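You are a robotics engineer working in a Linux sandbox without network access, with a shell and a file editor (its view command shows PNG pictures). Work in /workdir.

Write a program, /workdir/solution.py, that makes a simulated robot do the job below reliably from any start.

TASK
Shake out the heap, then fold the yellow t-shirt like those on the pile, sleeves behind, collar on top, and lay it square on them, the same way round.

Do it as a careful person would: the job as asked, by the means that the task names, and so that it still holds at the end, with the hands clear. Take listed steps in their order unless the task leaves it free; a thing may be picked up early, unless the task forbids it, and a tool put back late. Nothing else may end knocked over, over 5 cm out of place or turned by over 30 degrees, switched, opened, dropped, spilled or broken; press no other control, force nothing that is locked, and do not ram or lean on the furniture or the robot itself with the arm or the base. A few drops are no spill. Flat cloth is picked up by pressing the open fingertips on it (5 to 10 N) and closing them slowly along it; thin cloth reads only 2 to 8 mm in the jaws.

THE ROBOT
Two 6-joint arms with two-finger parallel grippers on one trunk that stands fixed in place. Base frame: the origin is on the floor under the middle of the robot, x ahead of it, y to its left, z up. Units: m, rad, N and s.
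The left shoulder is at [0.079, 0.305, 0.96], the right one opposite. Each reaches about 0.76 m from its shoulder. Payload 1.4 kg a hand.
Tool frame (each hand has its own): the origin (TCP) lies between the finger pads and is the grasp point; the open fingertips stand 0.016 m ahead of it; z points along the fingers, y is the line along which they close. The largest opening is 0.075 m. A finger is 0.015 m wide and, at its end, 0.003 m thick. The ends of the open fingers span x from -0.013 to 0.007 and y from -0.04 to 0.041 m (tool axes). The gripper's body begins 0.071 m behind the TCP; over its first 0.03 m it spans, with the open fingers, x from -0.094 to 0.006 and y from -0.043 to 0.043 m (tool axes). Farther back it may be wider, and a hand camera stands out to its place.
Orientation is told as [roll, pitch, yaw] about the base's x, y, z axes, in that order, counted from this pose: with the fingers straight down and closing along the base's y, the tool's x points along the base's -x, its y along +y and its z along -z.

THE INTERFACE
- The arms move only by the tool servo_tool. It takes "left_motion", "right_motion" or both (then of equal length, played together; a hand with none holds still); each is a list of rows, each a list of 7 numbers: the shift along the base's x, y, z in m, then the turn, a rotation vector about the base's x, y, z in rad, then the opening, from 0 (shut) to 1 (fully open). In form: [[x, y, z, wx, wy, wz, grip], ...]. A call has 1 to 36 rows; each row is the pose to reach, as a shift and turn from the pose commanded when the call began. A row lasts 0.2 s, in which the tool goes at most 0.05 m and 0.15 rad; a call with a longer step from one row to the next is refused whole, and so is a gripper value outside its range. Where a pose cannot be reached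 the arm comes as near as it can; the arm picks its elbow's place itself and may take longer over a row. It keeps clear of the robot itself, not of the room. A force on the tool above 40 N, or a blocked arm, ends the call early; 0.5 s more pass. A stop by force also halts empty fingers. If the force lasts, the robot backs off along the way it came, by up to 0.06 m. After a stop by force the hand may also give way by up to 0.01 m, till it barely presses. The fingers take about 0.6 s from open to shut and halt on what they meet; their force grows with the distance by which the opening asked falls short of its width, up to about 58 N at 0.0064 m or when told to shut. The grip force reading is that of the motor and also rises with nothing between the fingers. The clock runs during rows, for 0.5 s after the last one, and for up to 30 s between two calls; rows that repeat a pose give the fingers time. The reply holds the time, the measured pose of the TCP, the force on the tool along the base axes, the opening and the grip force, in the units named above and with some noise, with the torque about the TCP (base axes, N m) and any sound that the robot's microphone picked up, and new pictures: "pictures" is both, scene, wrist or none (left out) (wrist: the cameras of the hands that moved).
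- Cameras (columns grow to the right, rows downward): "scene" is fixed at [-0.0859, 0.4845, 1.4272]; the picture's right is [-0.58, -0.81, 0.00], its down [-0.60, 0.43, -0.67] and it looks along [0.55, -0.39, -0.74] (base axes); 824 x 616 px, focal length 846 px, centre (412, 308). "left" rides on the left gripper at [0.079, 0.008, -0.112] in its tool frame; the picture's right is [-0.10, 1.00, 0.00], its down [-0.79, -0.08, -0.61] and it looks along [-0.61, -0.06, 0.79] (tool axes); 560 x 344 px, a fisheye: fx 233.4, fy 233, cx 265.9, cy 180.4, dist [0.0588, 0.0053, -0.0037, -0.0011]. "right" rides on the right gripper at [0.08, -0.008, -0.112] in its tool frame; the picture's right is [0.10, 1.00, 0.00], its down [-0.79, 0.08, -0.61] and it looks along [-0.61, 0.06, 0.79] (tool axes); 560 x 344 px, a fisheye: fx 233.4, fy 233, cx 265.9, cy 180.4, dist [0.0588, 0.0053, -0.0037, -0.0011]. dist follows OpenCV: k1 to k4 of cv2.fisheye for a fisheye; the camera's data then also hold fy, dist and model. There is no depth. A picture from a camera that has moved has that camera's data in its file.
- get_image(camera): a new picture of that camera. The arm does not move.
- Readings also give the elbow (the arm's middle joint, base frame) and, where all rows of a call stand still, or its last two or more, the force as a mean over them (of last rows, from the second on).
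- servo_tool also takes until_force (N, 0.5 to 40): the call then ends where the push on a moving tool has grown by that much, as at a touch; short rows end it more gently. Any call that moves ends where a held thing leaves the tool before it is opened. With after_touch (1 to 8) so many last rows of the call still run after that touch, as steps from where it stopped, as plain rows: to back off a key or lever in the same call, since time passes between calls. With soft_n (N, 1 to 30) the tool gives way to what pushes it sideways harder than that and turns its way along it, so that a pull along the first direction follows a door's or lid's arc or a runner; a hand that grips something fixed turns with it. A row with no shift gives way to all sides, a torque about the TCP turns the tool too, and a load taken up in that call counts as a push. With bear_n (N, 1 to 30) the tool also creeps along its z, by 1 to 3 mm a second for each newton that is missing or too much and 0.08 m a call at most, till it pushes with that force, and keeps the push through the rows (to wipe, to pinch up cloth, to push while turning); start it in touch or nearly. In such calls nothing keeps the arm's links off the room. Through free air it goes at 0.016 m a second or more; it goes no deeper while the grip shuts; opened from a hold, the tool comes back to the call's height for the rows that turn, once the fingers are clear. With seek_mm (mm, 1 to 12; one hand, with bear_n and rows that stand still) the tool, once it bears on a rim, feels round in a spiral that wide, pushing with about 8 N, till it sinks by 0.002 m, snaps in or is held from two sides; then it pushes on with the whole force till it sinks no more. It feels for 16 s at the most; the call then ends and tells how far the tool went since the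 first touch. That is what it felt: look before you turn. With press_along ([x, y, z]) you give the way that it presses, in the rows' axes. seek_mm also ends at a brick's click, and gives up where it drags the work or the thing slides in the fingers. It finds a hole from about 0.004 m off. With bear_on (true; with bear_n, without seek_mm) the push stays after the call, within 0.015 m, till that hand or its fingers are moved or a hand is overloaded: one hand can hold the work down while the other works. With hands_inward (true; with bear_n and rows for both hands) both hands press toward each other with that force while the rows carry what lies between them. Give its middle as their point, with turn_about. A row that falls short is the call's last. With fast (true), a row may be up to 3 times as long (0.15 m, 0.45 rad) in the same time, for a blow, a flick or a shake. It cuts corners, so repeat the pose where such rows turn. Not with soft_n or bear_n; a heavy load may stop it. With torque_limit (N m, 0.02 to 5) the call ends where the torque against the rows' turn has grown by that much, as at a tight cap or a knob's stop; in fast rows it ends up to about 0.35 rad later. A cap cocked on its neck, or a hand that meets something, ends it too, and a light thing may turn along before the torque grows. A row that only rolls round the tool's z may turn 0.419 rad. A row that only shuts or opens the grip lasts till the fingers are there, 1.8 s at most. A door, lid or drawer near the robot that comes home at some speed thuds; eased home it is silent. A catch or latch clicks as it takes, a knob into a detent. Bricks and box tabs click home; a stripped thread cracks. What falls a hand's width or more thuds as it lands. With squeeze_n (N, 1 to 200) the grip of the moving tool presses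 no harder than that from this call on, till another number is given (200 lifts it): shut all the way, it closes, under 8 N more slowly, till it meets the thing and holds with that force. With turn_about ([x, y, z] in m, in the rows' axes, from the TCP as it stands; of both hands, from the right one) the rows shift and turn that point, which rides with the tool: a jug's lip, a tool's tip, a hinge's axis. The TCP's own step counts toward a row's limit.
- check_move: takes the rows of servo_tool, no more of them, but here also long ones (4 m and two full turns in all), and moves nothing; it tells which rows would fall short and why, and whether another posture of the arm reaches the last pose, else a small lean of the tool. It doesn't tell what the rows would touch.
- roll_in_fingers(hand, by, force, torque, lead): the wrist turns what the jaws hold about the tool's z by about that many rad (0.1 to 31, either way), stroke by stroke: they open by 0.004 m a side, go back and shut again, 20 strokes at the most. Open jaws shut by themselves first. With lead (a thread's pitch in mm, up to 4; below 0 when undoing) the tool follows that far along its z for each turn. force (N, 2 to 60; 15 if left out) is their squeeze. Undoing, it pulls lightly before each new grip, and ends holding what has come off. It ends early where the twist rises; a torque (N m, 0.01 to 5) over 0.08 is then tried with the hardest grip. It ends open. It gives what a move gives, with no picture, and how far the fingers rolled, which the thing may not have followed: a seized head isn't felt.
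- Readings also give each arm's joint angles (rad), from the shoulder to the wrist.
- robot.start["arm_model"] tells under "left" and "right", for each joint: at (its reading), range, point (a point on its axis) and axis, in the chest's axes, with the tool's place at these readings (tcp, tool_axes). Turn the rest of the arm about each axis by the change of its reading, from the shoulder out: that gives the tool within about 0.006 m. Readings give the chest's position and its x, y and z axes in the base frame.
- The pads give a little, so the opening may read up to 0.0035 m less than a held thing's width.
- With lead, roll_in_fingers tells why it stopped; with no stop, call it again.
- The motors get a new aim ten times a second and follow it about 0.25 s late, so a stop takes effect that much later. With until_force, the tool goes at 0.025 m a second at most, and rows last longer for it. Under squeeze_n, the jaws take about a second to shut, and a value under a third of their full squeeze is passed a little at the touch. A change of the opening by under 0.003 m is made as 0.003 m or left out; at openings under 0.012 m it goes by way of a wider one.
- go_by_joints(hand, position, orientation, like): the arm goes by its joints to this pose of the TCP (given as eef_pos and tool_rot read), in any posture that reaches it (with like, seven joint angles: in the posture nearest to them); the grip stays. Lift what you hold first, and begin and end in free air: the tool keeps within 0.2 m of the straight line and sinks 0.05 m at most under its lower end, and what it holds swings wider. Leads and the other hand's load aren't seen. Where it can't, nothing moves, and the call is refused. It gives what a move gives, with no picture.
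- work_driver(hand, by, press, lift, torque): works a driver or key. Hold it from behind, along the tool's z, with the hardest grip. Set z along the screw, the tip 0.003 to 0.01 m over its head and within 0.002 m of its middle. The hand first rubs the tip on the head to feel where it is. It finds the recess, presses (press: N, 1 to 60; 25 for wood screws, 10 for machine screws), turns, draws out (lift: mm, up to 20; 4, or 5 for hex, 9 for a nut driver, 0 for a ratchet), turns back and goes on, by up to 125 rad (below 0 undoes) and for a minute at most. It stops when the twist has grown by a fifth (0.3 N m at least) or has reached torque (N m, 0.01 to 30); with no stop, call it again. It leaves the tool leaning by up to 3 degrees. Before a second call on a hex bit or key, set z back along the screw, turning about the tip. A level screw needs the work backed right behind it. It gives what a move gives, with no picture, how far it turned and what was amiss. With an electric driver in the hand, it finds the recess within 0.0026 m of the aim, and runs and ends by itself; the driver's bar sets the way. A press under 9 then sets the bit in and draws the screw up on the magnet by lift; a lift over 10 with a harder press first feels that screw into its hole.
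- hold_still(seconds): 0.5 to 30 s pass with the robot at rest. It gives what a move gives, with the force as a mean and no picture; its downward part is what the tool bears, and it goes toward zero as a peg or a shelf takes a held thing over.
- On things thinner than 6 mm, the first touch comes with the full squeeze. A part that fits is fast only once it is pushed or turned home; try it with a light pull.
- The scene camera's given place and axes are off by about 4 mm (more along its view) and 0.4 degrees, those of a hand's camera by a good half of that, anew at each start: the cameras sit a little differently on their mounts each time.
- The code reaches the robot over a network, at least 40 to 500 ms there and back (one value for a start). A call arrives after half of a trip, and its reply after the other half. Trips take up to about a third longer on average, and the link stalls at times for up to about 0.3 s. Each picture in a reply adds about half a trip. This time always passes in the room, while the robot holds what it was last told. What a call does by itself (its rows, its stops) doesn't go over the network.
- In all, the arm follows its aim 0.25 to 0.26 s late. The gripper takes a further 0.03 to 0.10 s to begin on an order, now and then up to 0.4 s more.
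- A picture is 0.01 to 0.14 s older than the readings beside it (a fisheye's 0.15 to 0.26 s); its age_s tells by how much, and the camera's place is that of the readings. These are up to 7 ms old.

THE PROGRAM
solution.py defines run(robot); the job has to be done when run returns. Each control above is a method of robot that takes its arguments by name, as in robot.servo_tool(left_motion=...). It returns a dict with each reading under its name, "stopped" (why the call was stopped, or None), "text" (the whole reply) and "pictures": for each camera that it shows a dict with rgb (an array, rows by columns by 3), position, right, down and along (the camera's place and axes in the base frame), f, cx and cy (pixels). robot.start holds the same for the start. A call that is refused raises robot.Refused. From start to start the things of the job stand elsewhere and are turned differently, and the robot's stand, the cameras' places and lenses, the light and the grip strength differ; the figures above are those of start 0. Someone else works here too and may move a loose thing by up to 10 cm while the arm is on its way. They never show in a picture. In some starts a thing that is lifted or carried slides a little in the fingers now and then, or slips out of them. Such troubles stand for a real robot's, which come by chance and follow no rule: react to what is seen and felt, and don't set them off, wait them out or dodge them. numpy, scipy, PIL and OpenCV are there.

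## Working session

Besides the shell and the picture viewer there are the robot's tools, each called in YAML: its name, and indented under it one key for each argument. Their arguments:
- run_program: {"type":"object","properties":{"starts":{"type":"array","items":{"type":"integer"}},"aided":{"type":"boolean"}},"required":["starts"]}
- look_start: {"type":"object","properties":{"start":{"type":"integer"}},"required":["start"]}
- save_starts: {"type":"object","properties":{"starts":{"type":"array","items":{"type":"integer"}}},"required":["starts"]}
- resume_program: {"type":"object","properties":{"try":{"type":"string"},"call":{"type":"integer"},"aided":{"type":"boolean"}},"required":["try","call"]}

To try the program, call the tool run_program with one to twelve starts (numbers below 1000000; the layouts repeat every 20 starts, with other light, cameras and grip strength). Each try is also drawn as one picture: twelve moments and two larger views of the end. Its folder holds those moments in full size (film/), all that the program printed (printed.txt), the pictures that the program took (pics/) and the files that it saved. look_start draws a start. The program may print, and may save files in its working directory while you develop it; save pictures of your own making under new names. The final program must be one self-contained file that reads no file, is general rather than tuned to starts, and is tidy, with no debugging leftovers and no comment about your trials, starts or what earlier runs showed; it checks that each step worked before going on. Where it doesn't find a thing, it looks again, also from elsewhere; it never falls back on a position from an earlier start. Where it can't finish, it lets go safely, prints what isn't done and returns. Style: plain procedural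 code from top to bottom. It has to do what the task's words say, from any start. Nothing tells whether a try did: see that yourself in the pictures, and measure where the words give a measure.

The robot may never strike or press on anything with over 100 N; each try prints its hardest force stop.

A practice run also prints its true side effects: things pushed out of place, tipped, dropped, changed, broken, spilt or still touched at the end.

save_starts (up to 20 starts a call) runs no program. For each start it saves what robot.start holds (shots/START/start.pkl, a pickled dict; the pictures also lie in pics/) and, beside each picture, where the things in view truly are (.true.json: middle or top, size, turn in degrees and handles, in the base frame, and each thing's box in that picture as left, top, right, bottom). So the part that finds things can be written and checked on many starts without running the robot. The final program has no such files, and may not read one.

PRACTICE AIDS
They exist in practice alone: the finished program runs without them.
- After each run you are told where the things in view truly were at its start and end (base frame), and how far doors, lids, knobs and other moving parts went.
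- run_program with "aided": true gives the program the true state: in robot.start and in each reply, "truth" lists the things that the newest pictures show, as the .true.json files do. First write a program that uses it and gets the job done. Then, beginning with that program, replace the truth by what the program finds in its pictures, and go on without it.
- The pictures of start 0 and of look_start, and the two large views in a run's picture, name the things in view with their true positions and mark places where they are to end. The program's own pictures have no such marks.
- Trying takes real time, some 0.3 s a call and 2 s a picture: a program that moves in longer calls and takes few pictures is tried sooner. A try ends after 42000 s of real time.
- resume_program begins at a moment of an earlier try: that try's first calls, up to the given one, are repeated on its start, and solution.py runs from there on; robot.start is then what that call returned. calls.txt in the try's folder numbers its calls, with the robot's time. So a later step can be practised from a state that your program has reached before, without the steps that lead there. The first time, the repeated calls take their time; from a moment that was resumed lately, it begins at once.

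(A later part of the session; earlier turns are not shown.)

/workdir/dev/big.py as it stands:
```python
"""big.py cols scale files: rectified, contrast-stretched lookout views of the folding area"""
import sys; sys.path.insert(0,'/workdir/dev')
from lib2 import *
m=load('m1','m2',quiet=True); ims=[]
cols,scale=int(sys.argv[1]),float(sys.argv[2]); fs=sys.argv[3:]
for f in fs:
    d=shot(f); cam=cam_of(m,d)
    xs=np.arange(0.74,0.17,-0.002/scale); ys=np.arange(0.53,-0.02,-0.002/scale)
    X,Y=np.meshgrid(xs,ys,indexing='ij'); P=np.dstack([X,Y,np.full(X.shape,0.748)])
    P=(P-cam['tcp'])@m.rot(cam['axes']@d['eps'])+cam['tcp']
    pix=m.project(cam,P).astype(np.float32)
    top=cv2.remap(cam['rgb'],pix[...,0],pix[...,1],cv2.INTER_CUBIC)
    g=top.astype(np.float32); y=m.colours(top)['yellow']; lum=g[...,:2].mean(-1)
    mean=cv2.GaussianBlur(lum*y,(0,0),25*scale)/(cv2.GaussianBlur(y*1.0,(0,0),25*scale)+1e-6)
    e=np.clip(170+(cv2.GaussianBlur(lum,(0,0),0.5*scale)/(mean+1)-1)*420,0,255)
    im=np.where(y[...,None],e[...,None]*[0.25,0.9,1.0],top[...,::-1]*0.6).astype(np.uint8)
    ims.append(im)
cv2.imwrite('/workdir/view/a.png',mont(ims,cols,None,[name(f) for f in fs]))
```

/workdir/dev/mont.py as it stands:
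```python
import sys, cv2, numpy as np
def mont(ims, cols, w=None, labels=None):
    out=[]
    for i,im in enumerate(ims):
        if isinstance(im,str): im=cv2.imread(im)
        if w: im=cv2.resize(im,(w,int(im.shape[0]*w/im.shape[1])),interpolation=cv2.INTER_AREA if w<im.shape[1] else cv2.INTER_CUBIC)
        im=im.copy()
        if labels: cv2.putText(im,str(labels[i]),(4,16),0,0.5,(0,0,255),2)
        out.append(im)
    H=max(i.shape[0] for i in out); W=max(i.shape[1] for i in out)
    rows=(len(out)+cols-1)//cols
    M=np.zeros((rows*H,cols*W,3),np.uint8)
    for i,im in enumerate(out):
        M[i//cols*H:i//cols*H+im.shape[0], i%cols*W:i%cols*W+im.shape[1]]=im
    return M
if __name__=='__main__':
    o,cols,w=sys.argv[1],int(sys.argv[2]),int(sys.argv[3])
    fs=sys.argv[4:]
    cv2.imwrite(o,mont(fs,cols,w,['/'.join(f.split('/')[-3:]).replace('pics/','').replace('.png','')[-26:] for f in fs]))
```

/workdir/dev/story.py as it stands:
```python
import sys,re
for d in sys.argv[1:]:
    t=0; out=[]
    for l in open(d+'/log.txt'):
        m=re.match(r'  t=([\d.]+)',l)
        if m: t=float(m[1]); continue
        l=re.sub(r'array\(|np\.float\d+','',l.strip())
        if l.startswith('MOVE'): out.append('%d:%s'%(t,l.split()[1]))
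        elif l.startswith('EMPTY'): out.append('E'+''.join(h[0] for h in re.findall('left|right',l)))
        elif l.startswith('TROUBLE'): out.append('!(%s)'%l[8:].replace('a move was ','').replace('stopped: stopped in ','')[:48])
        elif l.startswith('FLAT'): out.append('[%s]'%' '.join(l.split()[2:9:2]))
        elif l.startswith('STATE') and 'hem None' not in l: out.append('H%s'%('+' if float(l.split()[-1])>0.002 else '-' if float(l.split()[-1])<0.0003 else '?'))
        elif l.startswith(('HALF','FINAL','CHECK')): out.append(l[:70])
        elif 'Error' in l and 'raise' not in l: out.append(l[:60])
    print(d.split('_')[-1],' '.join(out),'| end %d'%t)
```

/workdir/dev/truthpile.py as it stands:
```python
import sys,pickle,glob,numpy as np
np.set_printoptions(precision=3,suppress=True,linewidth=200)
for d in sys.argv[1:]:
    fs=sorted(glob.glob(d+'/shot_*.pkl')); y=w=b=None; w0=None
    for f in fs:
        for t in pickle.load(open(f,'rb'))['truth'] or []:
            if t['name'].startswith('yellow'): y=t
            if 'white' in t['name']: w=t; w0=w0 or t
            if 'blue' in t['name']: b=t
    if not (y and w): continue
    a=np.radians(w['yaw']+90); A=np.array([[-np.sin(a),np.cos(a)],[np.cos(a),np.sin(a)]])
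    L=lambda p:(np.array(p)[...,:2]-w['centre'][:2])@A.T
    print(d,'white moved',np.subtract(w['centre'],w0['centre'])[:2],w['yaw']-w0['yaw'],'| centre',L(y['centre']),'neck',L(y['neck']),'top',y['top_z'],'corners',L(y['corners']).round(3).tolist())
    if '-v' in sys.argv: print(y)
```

View /workdir/view/a.png

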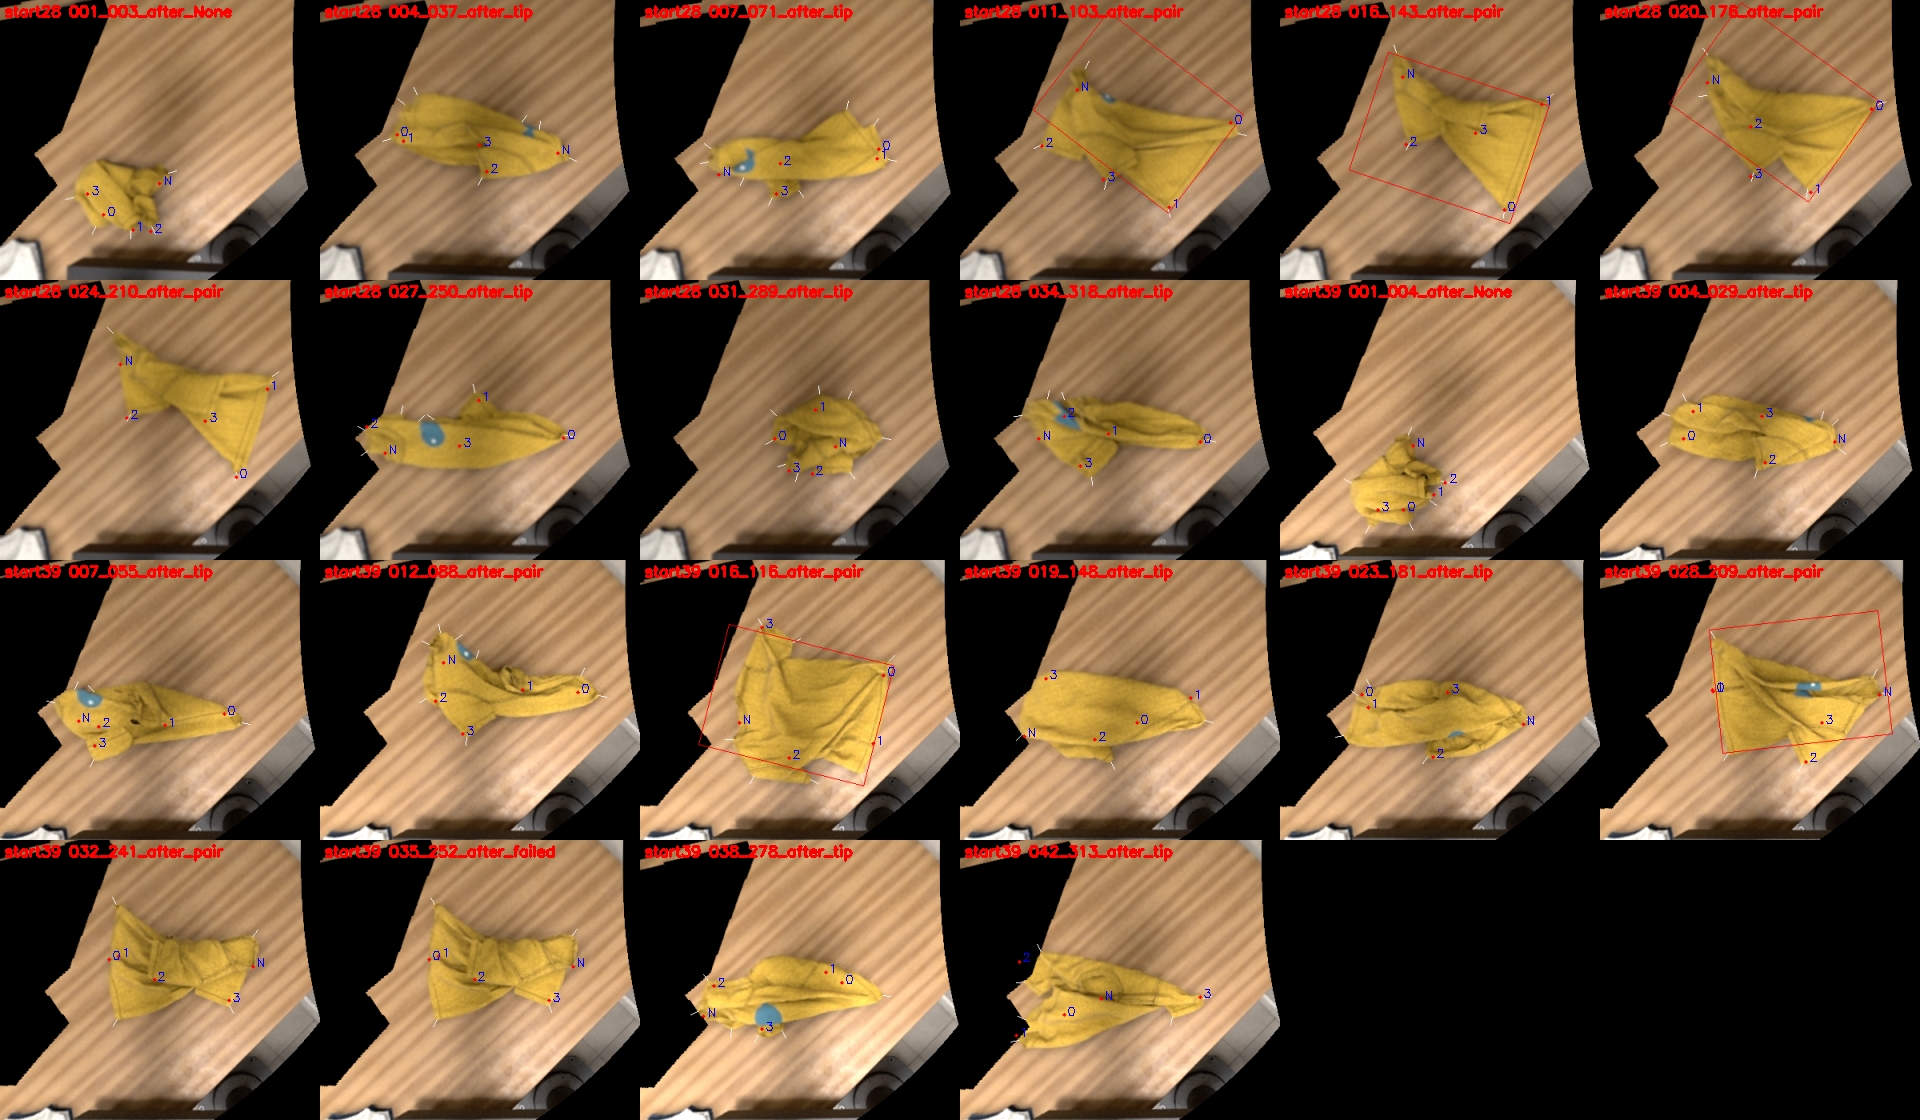

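```bash
cd /workdir; for s in 28 39; do echo == $s; grep -v "^  t=" runs/027_start$s/log.txt | grep -A4 "^STATE.*hem ((" | cut -c1-220; done; cat dev/lib2.py
```

```text
== 28
STATE pair hem ((array([0.391, 0.071]), array([0.675, 0.737])), np.float64(0.2576354012941544)) print 0.0
   room 0.04853429436868944
   peak 0.24002464065615617 (array([0.296, 0.158]), array([0.985, 0.173])) (array([0.648, 0.388]), array([-0.942, -0.336]))
   room 0.13135789112964455
MOVE pair
--
STATE pair hem ((array([0.431, 0.066]), array([0.355, 0.935])), np.float64(0.2930733696534027)) print 0.0
   room 0.03095774733398074
   peak 0.27277895982992645 (array([0.294, 0.118]), array([ 0.991, -0.135])) (array([0.686, 0.388]), array([-0.926, -0.378]))
   room 0.13880712500151127
MOVE pair
--
STATE pair hem ((array([0.451, 0.073]), array([0.638, 0.77 ])), np.float64(0.27271963625672435)) print 0.0
   room 0.02133913149527534
   peak 0.2334910836480361 (array([0.346, 0.16 ]), array([ 0.996, -0.087])) (array([0.68 , 0.408]), array([-0.835, -0.55 ]))
   room 0.16133564173910944
MOVE pair
== 39
STATE pair hem ((array([0.425, 0.09 ]), array([0.238, 0.971])), np.float64(0.2861957372149348)) print 0.0
   peak 0.36356339463386805 (array([0.278, 0.392]), array([ 0.859, -0.512])) (array([0.564, 0.056]), array([-0.685,  0.729]))
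MOVE tip
PINCH left (array([0.286, 0.124]), array([0.92 , 0.392])) (-1.1676773239136935, array([0.083, 0.035])) r 0.287 opening 0.051
shift left [ 0.01 -0.  ] agree 0.98
--
STATE pair hem ((array([0.477, 0.372]), array([ 0.123, -0.992])), np.float64(0.2922259399848002)) print 0.0009199999999999999
   peak 0.2565259542092373 (array([0.332, 0.354]), array([ 0.853, -0.522])) (array([ 0.526, -0.004]), array([-0.852,  0.524]))
   room 0.2935199051838807
MOVE pair
PINCH left (array([0.332, 0.354]), array([ 0.853, -0.522])) (1.0186754890486036, array([ 0.04 , -0.107])) r 0.278 opening 0.046
import sys,glob,pickle,numpy as np,cv2,types
sys.path.insert(0,'/workdir/dev')
from mont import mont
def load(*names,quiet=False):
    m=types.ModuleType('m'); g=m.__dict__
    exec(compile(''.join(open('/workdir/dev/%s.py'%n).read() for n in names),'joined','exec'),g)
    g['log']=(lambda *a:None) if quiet else print
    g['keep']=lambda *a:None
    return m
def shot(f): return pickle.load(open(f,'rb'))
def cam_of(m,d):
    """runs the program's own picture() on a saved shot"""
    h=d['hand']; p,R=d['pose']
    class Rb:
        def get_image(s,camera): return dict(pictures={h:d['cam']})
    m.S.update(robot=Rb(),reply={h+'_eef_pos':p,h+'_tool_rot':m.Rotation.from_matrix(R@m.DOWN).as_euler('xyz'),h+'_opening':d['opening']})
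    cam=m.picture(h)
    if 'weight' in d: m.S.update(weight=d['weight'],evidence=d['evidence'])
    else: m.S.update(weight=np.eye(3)*400,evidence=400*cam['axes'].T@d.get('turn',np.zeros(3)))
    return cam
def crop(im,x0=0.1,x1=0.85,y0=-0.1,y1=0.7,scale=1.0):
    i=lambda v:int(round((v+0.25)/0.002))
    im=np.ascontiguousarray(im[max(0,i(y0)):i(y1),max(0,i(x0)):i(x1)].swapaxes(0,1)[::-1,::-1])
    return cv2.resize(im,None,fx=scale,fy=scale,interpolation=cv2.INTER_AREA if scale<1 else cv2.INTER_LINEAR) if scale!=1 else im
def px(xy): return tuple(int(round((v+0.25)/0.002)) for v in xy[:2])
def truth_of(d,name='yellow'):
    for t in d.get('truth') or []:
        if name in t['name']: return t
def name(f): return f.split('/')[-2][4:]+' '+f.split('/')[-1][5:-4].replace('_left','').replace('_right','R')
def box(m,im,frame,hw,w0,w1,col):
    cv2.polylines(im,[np.int32([px(m.world(q,frame)) for q in ((hw,w0),(hw,w1),(-hw,w1),(-hw,w0))])],True,col,1)
```

```bash
cd /workdir; python3 dev/big.py 6 1.1 $(for s in 24 34 37; do ls runs/027_start$s/shot_*after_hem.pkl | tail -1;  ls runs/027_start$s/shot_*_side.pkl;  ls runs/027_start$s/shot_*_half.pkl; done)
```

```text
(no output)
```

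View /workdir/view/a.png

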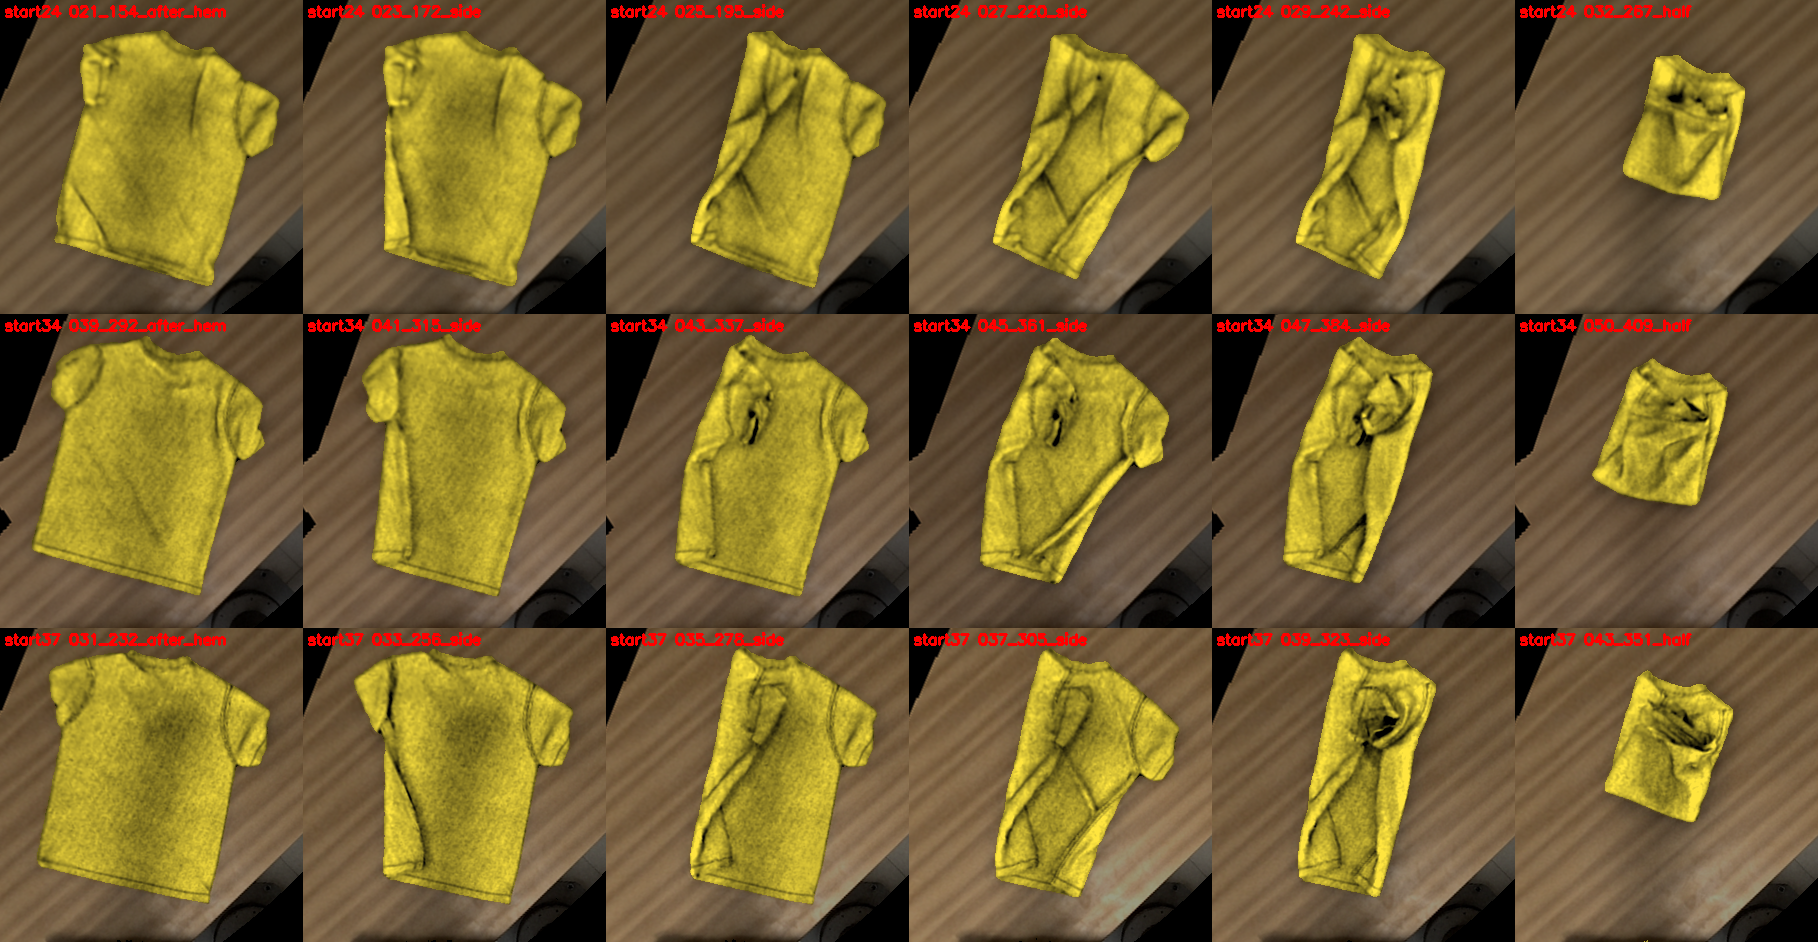

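```bash
cd /workdir; cat dev/raw.py; ls runs/027_start24/shot_* | tail -14; python3 dev/raw.py 4 480 $(for s in 24 31; do ls runs/027_start$s/shot_* | tail -10 | grep -v pileclose | tail -8; done); python3 dev/truthpile.py runs/027_start24 runs/027_start31
```

```text
import sys,pickle,cv2
sys.path.insert(0,'/workdir/dev')
from mont import mont
cols,w=int(sys.argv[1]),int(sys.argv[2]); fs=sys.argv[3:]; ims=[]
for f in fs:
    d=pickle.load(open(f,'rb')); im=d['cam']['rgb'][...,::-1]
    ims.append(im if d['hand']=='scene' else im[::-1,::-1])
cv2.imwrite('/workdir/view/a.png',mont(ims,cols,w,[f.split('/')[-2][4:]+' '+f.split('/')[-1][5:-4] for f in fs]))
runs/027_start24/shot_032_267_left_half.pkl
runs/027_start24/shot_033_270_left_hover.pkl
runs/027_start24/shot_034_270_right_hover.pkl
runs/027_start24/shot_035_293_left_pile.pkl
runs/027_start24/shot_036_297_left_pileclose.pkl
runs/027_start24/shot_037_301_left_flipped.pkl
runs/027_start24/shot_038_308_left_hover.pkl
runs/027_start24/shot_039_316_left_pinched.pkl
runs/027_start24/shot_040_327_scene_towing.pkl
runs/027_start24/shot_041_327_left_towing.pkl
runs/027_start24/shot_042_329_left_laid.pkl
runs/027_start24/shot_043_332_left_released.pkl
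runs/027_start24/shot_044_332_scene_released.pkl
runs/027_start24/shot_045_335_left_flipped.pkl
runs/027_start24 white moved [0. 0.] 0.0 | centre [ 0.    -0.029] neck [-0.033  0.102] top 0.841 corners [[0.092, -0.113], [-0.069, -0.139], [-0.114, 0.089], [0.068, 0.116]]
runs/027_start31 white moved [0. 0.] 0.0 | centre [ 0.004 -0.007] neck [-0.037  0.121] top 0.838 corners [[-0.076, -0.105], [-0.11, 0.116], [0.103, 0.102], [0.079, -0.108]]
```

View /workdir/view/a.png

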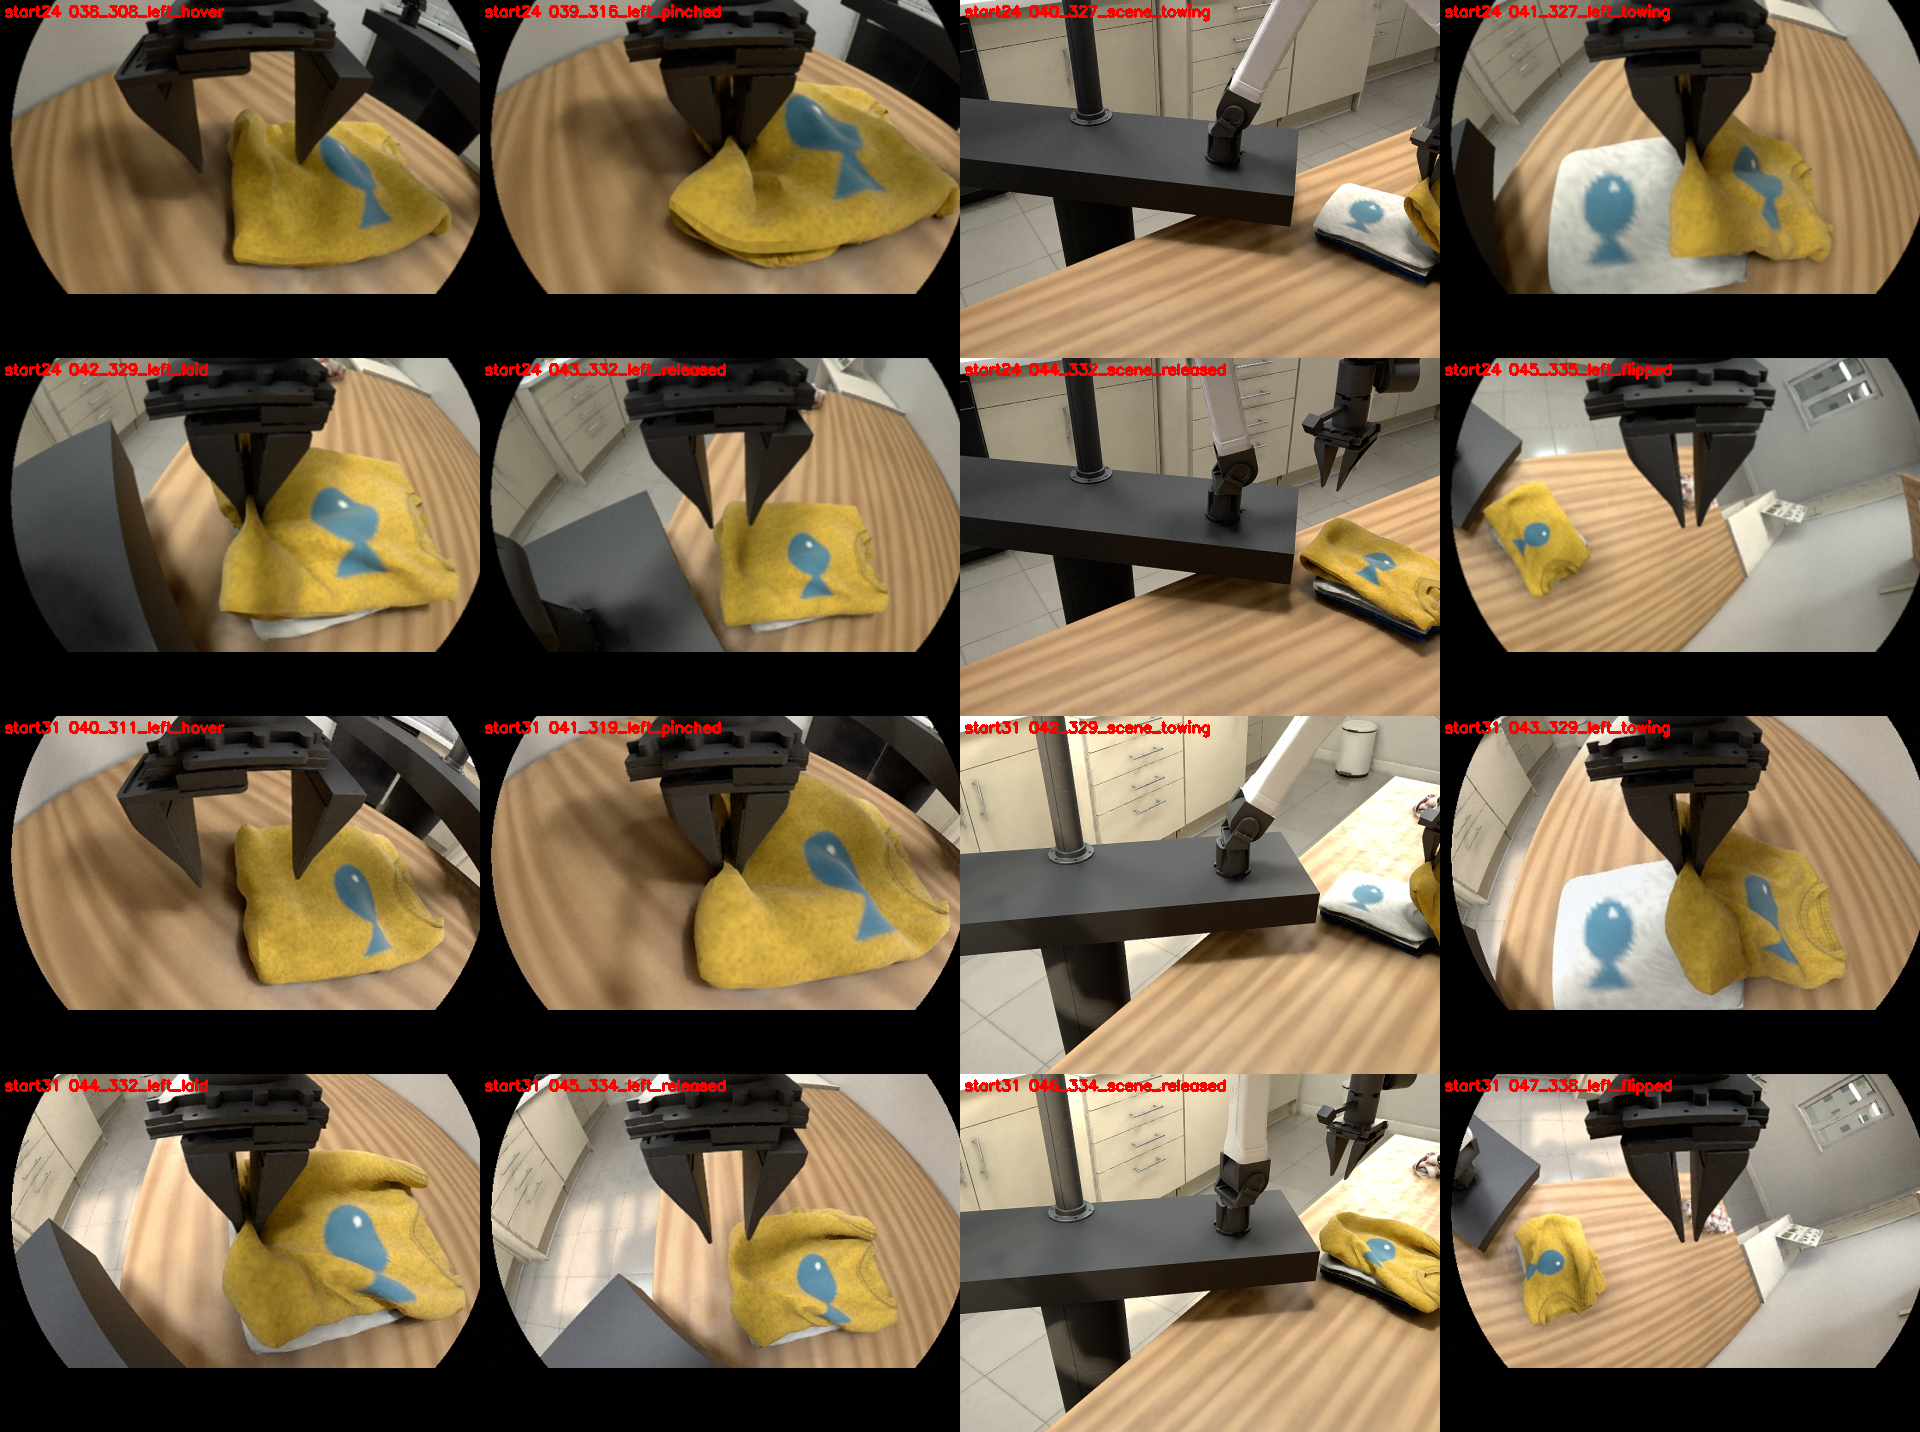

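```bash
cd /workdir; for s in 027_start24 027_start31 026_start21; do echo == $s; awk '/MOVE tow/{f=1} f' runs/$s/log.txt | grep -v folded | cut -c1-230 | head -32; done
```

```text
== 027_start24
MOVE tow
PINCH left (array([0.554, 0.258]), array([-0.98 , -0.199])) (-1.3676429136844315, array([-0.074, -0.087])) r 0.481 opening 0.070
  t=308.2 (14s) left to [0.539 0.257 0.816] y-1.4 [-0.1 -0.1] err [-0.002  0.002 -0.002] [ 0.004 -0.002  0.004] F [-9.1, 1.2, 0.6] open 0.0703   
shift left [-0.002 -0.   ] agree 0.97
eps [ 0.014 -0.036  0.036]
  t=310.2 (43s) left to [0.537 0.257 0.751] y-1.4 [-0.1 -0.1] err [0.001 0.001 0.007] [-0.001  0.006  0.003] F [-6.4, 0.9, 9.7] open 0.0703   
  t=316.5 (250s) left to [0.502 0.25  0.751] y-1.4 [-0.1 -0.1] err [0.007 0.003 0.009] [ 0.015 -0.031 -0.003] F [4.1, -0.1, 13.8] open 0.008   
SNAP 39 pinched left [[0.439, 0.192, 0.752], [0.422, 0.285, 0.755], [0.364, 0.228, 0.763], [0.427, 0.221, 0.748]] [0.325, 0.214, 0.742] 0.26 0.791
  t=324.8 (306s) left to [0.135 0.8   0.771] y1.9 [0.  0.2] err [ 0.002  0.002 -0.001] [ 0.013  0.    -0.021] F [1.6, 12.2, -1.2] open 0.0043   
  t=327.0 (66s) left to [0.103 0.642 0.871] y2.7 [0. 0.] err [ 0.002  0.003 -0.002] [ 0.003  0.006 -0.018] F [0.0, 6.0, -0.1] open 0.004   
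SNAP 40 towing scene [[0.069, 0.745, 0.769], [0.159, 0.712, 0.771], [0.173, 0.76, 0.767], [0.117, 0.73, 0.762]] [0.191, 0.8, 0.742] 0.24 0.889
SNAP 41 towing left [[0.069, 0.745, 0.769], [0.159, 0.711, 0.771], [0.173, 0.76, 0.767], [0.117, 0.73, 0.762]] [0.191, 0.8, 0.742] 0.24 0.889
EDGES 0.08999999999999997 0.07399999999999995 [0.001 0.059]
  t=329.8 (63s) left to [0.057 0.507 0.828] y2.7 [-0. -0.] err [-0.002 -0.002  0.001] [0.007 0.004 0.012] F [2.0, -0.3, 1.9] open 0.004   
SNAP 42 laid left [[0.029, 0.611, 0.79], [0.111, 0.576, 0.792], [0.137, 0.634, 0.804], [0.083, 0.652, 0.785]] [0.157, 0.683, 0.783] 0.28 0.851
  t=332.5 (48s) left to [0.046 0.482 0.941] y2.7 [-0.  0.] err [ 0.002 -0.002 -0.001] [-0.009 -0.002  0.004] F [1.6, -0.1, -3.1] open 0.025   
SNAP 43 released left [[0.029, 0.611, 0.789], [0.111, 0.576, 0.792], [0.138, 0.636, 0.804], [0.083, 0.652, 0.785]] [0.158, 0.683, 0.783] 0.3 0.841
SNAP 44 released scene [[0.029, 0.611, 0.789], [0.111, 0.576, 0.792], [0.138, 0.636, 0.804], [0.083, 0.652, 0.785]] [0.158, 0.683, 0.783] 0.3 0.841
  t=335.9 (5s) left to [0.101 0.658 1.251] y-2.8 [0.1 0.8] err [-0.003  0.002  0.001] [ 0.011  0.007 -0.002] F [-1.3, -3.7, -6.3] open 0.0083   
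  t=335.9 (5s) right to [ 0.38 -0.23  0.98] y0.3 [0. 0.] err [-0. -0. -0.] [-0.003  0.002 -0.003] F [-3.4, -0.5, -1.5] open 0.0073   
SNAP 45 flipped left [[0.029, 0.611, 0.789], [0.111, 0.576, 0.792], [0.138, 0.636, 0.804], [0.083, 0.652, 0.785]] [0.158, 0.683, 0.783] 0.3 0.841
FOLDED yellow (array([0.088, 0.582]), array([0.505, 0.863])) score 0.83 print [-0.009 -0.005] 0.0030199999999999997
FOLDED pale (array([0.088, 0.59 ]), array([0.37 , 0.929])) score 0.76 print [-0.    -0.033] 0.0034839999999999997
GAPS [[0.022 0.032]
 [0.002 0.013]]
== 027_start31
MOVE tow
PINCH left (array([0.55 , 0.256]), array([-1.   ,  0.005])) (-1.575516081914555, array([-0.09,  0.  ])) r 0.476 opening 0.070
  t=311.8 (16s) left to [0.534 0.26  0.816] y-1.6 [-0.1  0. ] err [ 0.001 -0.002 -0.   ] [-0.011 -0.006  0.003] F [-2.4, 0.8, 1.3] open 0.0697   
shift left [-0.006 -0.008] agree 0.96
eps [-0.026  0.009  0.044]
  t=313.6 (28s) left to [0.528 0.252 0.751] y-1.6 [-0.1  0. ] err [-0.     0.002  0.008] [0.014 0.001 0.002] F [-0.4, 0.1, 10.0] open 0.0697   
  t=319.8 (205s) left to [0.493 0.252 0.751] y-1.6 [-0.1  0. ] err [0.006 0.004 0.007] [ 0.028 -0.025 -0.004] F [-3.3, 0.2, 8.2] open 0.0071   
SNAP 41 pinched left [[0.395, 0.189, 0.745], [0.43, 0.267, 0.751], [0.358, 0.212, 0.757], [0.385, 0.177, 0.741]] [0.29, 0.274, 0.742] 0.3 0.781
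  t=328.0 (326s) left to [0.168 0.754 0.827] y2.0 [0.  0.1] err [-0.001  0.002 -0.001] [-0.004 -0.001 -0.007] F [-1.1, -7.1, -0.6] open 0.0065   
  t=329.6 (52s) left to [0.116 0.669 0.871] y2.3 [0. 0.] err [-0.     0.001  0.001] [-0.011 -0.003 -0.005] F [0.3, 5.2, -0.7] open 0.0065   
SNAP 42 towing scene [[0.129, 0.765, 0.743], [0.165, 0.704, 0.791], [0.19, 0.771, 0.758], [0.151, 0.804, 0.745]] [0.281, 0.757, 0.742] 0.26 0.881
SNAP 43 towing left [[0.129, 0.765, 0.743], [0.165, 0.704, 0.791], [0.19, 0.771, 0.758], [0.151, 0.804, 0.745]] [0.281, 0.757, 0.742] 0.26 0.881
EDGES 0.08599999999999997 0.07499999999999996 [0.005 0.063]
  t=332.2 (99s) left to [0.018 0.549 0.829] y2.3 [-0. -0.] err [ 0. -0.  0.] [ 0.009 -0.001  0.011] F [0.8, 0.3, 2.2] open 0.0065   
SNAP 44 laid left [[0.04, 0.69, 0.785], [0.076, 0.592, 0.793], [0.125, 0.686, 0.786], [0.093, 0.748, 0.771]] [0.209, 0.665, 0.773] 0.3 0.839
  t=334.8 (79s) left to [0.001 0.53  0.941] y2.4 [0. 0.] err [-0.002  0.001 -0.002] [-0.004 -0.001 -0.002] F [0.3, 0.0, -2.8] open 0.0255   
SNAP 45 released left [[0.038, 0.689, 0.783], [0.076, 0.592, 0.794], [0.122, 0.683, 0.785], [0.092, 0.747, 0.772]] [0.206, 0.663, 0.774] 0.32 0.838
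SNAP 46 released scene [[0.038, 0.689, 0.783], [0.076, 0.592, 0.794], [0.122, 0.683, 0.785], [0.092, 0.747, 0.772]] [0.206, 0.663, 0.774] 0.32 0.838
  t=338.3 (17s) left to [0.091 0.659 1.251] y-2.8 [0.  0.8] err [-0.     0.002  0.001] [ 0.004  0.011 -0.005] F [-0.6, -1.6, -4.4] open 0.0068   
  t=338.3 (17s) right to [ 0.38 -0.23  0.98] y0.3 [0. 0.] err [-0.     0.001  0.001] [ 0.    -0.001 -0.005] F [-4.7, -1.7, -1.8] open 0.0085   
SNAP 47 flipped left [[0.038, 0.689, 0.783], [0.076, 0.592, 0.794], [0.122, 0.683, 0.785], [0.092, 0.747, 0.772]] [0.206, 0.663, 0.774] 0.32 0.838
FOLDED yellow (array([0.086, 0.619]), array([0.669, 0.744])) score 0.88 print [-0.025 -0.012] 0.003276
FOLDED pale (array([0.08 , 0.613]), array([0.684, 0.729])) score 0.82 print [ 0.001 -0.033] 0.003528
GAPS [[0.022 0.013]
 [0.014 0.026]]
== 026_start21
```

```bash
cd /workdir; for d in runs/0*; do if [ -f $d/log.txt ] && grep -q -i "MOVE \(sleeve\|corner\|side\|half\)\|FOLD" $d/log.txt; then python3 dev/story.py $d | sed "s/^/$(basename $d | cut -c1-3) /" | cut -c1-260; fi; done; ls runs | head -60 | tr '\n' ' '
```

```text
009 start10  | end 317
010 start0  | end 18
010 start10  | end 18
010 start11  | end 20
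010 start12  | end 20
010 start13  | end 31
010 start14  | end 27
010 start16  | end 27
010 start17  | end 29
019 start0 3:tip 35:pair 65:tip 96:pair H- 126:hem H- [1.000 1.00 0.416 0.32] 160:sleeve 184:tuck 207:tuck El 240:tuck 264:sleeve 283:tuck 301:tuck 324:tuck 347:half HALF [0.222 0.203] 370:flip !(refused: row 1 steps farther than a row can; not) | end 380
019 start10 3:tip 33:pair 62:tip 94:pair El 134:pair 165:pair 195:pair H- 224:hem H- [1.000 1.00 0.413 0.18] 254:sleeve 277:tuck 300:tuck 324:sleeve 347:tuck 369:half HALF [0.214 0.208] 391:flip 426:tow FINAL ([-0.011, -0.013]), -0.017453292519943098) {'name':
019 start3 3:tip 33:pair 61:pair Er !(row 7 (left hand): the held thing left the tool;) 93:tip 123:pair 154:pair 184:pair H- 212:hem H- [1.000 1.00 0.407 0.25] 240:sleeve El El El !(the fingers got no hold on the shirt) | end 261
019 start5 3:tip 40:pair 70:pair El El El !(the fingers got no hold on the shirt) 104:tip 138:pair 169:pair H- 200:hem H- [1.000 0.99 0.426 0.43] 229:sleeve El El El !(the fingers got no hold on the shirt) | end 253
019 start8 3:tip 34:pair 66:pair 95:pair El El El !(the fingers got no hold on the shirt) 130:tip 161:pair H- 191:hem H- [1.000 0.91 0.422 0.28] 220:sleeve El El 254:tuck 276:tuck 298:tuck 321:sleeve 340:tuck 362:tuck 385:tuck El El 417:half HALF [0.214 0.214]
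021 start17 3:tip 35:tip 65:pair 100:pair Elr H- 145:hem H- [1.000 1.00 0.401 0.35] 178:corner 203:sleeve 226:corner 251:sleeve 274:half HALF [0.18  0.247] [-0.104  0.134] [0.076 0.381] 299:flip 333:tow FINAL ([ 0.013, -0.01 ]), 3.089232776029963) {'name': 'ye
021 start21 4:tip 40:tip 71:pair 100:tip 130:tip 162:pair El H- 197:hem H- [1.000 1.00 0.401 0.45] 229:corner 253:sleeve 277:corner 295:sleeve 317:half HALF [0.198 0.246] [-0.092  0.116] [0.106 0.363] 339:flip 373:tow FINAL ([0.017, 0.012]), 0.0) {'name': 'yel
022 start21 0:half HALF ([0.517, 0.234]), [ 0.961, -0.277])) [0.198 0.212] [-0.099 -0.103 350:place FINAL ([0.017, 0.007]), 0.16580627893946165) {'name': 'yellow t-shirt' | end 390
023 start21 0:half HALF [0.198 0.214] [-0.098  0.147] [0.1   0.361] 335:flip 370:tow FINAL ([ 0.016, -0.009]), 0.06981317007977328) {'name': 'yellow t-shir | end 405
024 start21 0:half HALF [0.204 0.23 ] [-0.104  0.136] [0.1   0.366] 335:flip FINAL [-0.563  0.179] 2.7241393610698488 {'name': 'yellow t-shirt', 'c 369:tow FINAL [-0.002 -0.006] -0.11998126558689526 {'name': 'yellow t-shirt',  | end 401
025 start21  | end 406
026 start21  | end 406
027 start24 3:tip 31:tip 57:pair El 92:pair H- 121:hem H- [1.000 0.82 0.406 0.14] 154:corner 172:sleeve 195:corner 220:sleeve 242:half HALF [0.182 0.241] [-0.1    0.137] [0.083 0.379] 267:flip FINAL [-0.455 -0.202] 2.150319299849764 {'name': 'yellow t-shirt', 
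027 start26 3:tip 36:tip 63:pair 92:pair H- 122:hem H- [1.000 1.00 0.412 0.24] 152:corner 175:sleeve 197:corner 222:sleeve 243:half !(the shirt's edge is out of reach) | end 250
027 start31 3:tip 37:tip 64:pair 100:pair H- 130:hem H- [1.000 1.00 0.421 0.19] 161:corner 185:sleeve 206:corner 228:sleeve 251:half HALF [0.194 0.252] [-0.112  0.137] [0.082 0.388] 272:flip FINAL [-0.484 -0.037] 2.3106929596902184 {'name': 'yellow t-shirt', '
027 start32 3:tip 38:tip 66:pair 95:pair H- 132:hem H- [1.000 1.00 0.424 0.41] 167:corner 191:sleeve El 216:corner 238:sleeve 261:half !(the shirt's edge is out of reach) | end 268
027 start34 3:tip 34:tip 62:tip 91:tip H- 117:hem 148:tip 175:tip 206:pair 233:pair H- 261:hem H- [1.000 1.00 0.421 0.28] 292:corner 315:sleeve 337:corner 361:sleeve 384:half HALF [0.198 0.252] [-0.092  0.135] [0.106 0.387] 409:flip !(the shirt's edge is out o
027 start37 4:tip 37:tip 65:pair 100:pair 133:pair 165:pair H- 199:hem H- [1.000 1.00 0.419 0.35] 232:corner 256:sleeve 278:corner 305:sleeve 323:half HALF [0.196 0.248] [-0.107  0.135] [0.089 0.383] 351:flip !(the shirt's edge is out of reach) | end 351
002_start1 003_start0 004_start15 005_start11 005_start12 005_start14 005_start15 006_start0 006_start1 006_start12 006_start15 006_start17 006_start3 006_start7 006_start9 007_start0 007_start10 007_start11 007_start12 007_start13 007_start14 007_start16 007_start17 007_start19 007_start2 007_start6 007_start9 008_start10 009_start10 010_start0 010_start10 010_start11 010_start12 010_start13 010_start14 010_start16 010_start17 011_start10 012_start10 013_start10 014_start10 015_start10 016_start0 016_start1 016_start10 016_start11 016_start2 016_start3 016_start4 016_start5 016_start6 016_start7 016_start8 016_start9 017_start0 017_start1 017_start2 018_start17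 018_start3 019_start0 
```

```bash
cd /workdir; python3 dev/big.py 7 0.95 $(for s in 0 10 8; do ls runs/019_start$s/shot_*after_hem.pkl | tail -1;  ls runs/019_start$s/shot_*_side*.pkl | head -6;  done) 2>&1 | tail -3; ls runs/019_start10 | head -70 | tr '\n' ' '
```

```text
calls.txt film film.png log.txt pics printed.txt shot_001_003_left_after_None.pkl shot_002_007_left_hover.pkl shot_003_022_scene_hang.pkl shot_004_033_left_after_tip.pkl shot_005_038_left_hover.pkl shot_006_038_right_hover.pkl shot_007_052_scene_hang.pkl shot_008_062_left_after_pair.pkl shot_009_066_left_hover.pkl shot_010_081_scene_hang.pkl shot_011_092_left_after_tip.pkl shot_012_094_left_more.pkl shot_013_100_left_hover.pkl shot_014_100_right_hover.pkl shot_015_108_left_empty.pkl shot_016_124_scene_hang.pkl shot_017_134_left_after_pair.pkl shot_018_139_left_hover.pkl shot_019_139_right_hover.pkl shot_020_155_scene_hang.pkl shot_021_165_left_after_pair.pkl shot_022_170_left_hover.pkl shot_023_170_right_hover.pkl shot_024_185_scene_hang.pkl shot_025_195_left_after_pair.pkl shot_026_199_left_hover.pkl shot_027_199_right_hover.pkl shot_028_214_scene_hang.pkl shot_029_224_left_after_pair.pkl shot_030_229_left_hover.pkl shot_031_229_right_hover.pkl shot_032_245_scene_hang.pkl shot_033_254_left_after_hem.pkl shot_034_259_left_hover.pkl shot_035_270_left_over.pkl shot_036_277_left_side.pkl shot_037_282_left_hover.pkl shot_038_293_left_over.pkl shot_039_300_left_side.pkl shot_040_305_left_hover.pkl shot_041_316_left_over.pkl shot_042_317_left_over.pkl shot_043_324_left_side.pkl shot_044_329_left_hover.pkl shot_045_340_left_over.pkl shot_046_347_left_side.pkl shot_047_352_left_hover.pkl shot_048_362_left_over.pkl shot_049_369_left_side.pkl shot_050_374_left_hover.pkl shot_051_374_right_hover.pkl shot_052_391_left_half.pkl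 shot_053_395_left_hover.pkl shot_054_395_right_hover.pkl shot_055_418_left_pile.pkl shot_056_421_left_pileclose.pkl shot_057_426_left_flipped.pkl shot_058_433_left_hover.pkl shot_059_449_left_foot.pkl shot_060_454_left_towed.pkl shot_061_461_left_final.pkl solution.py 
```

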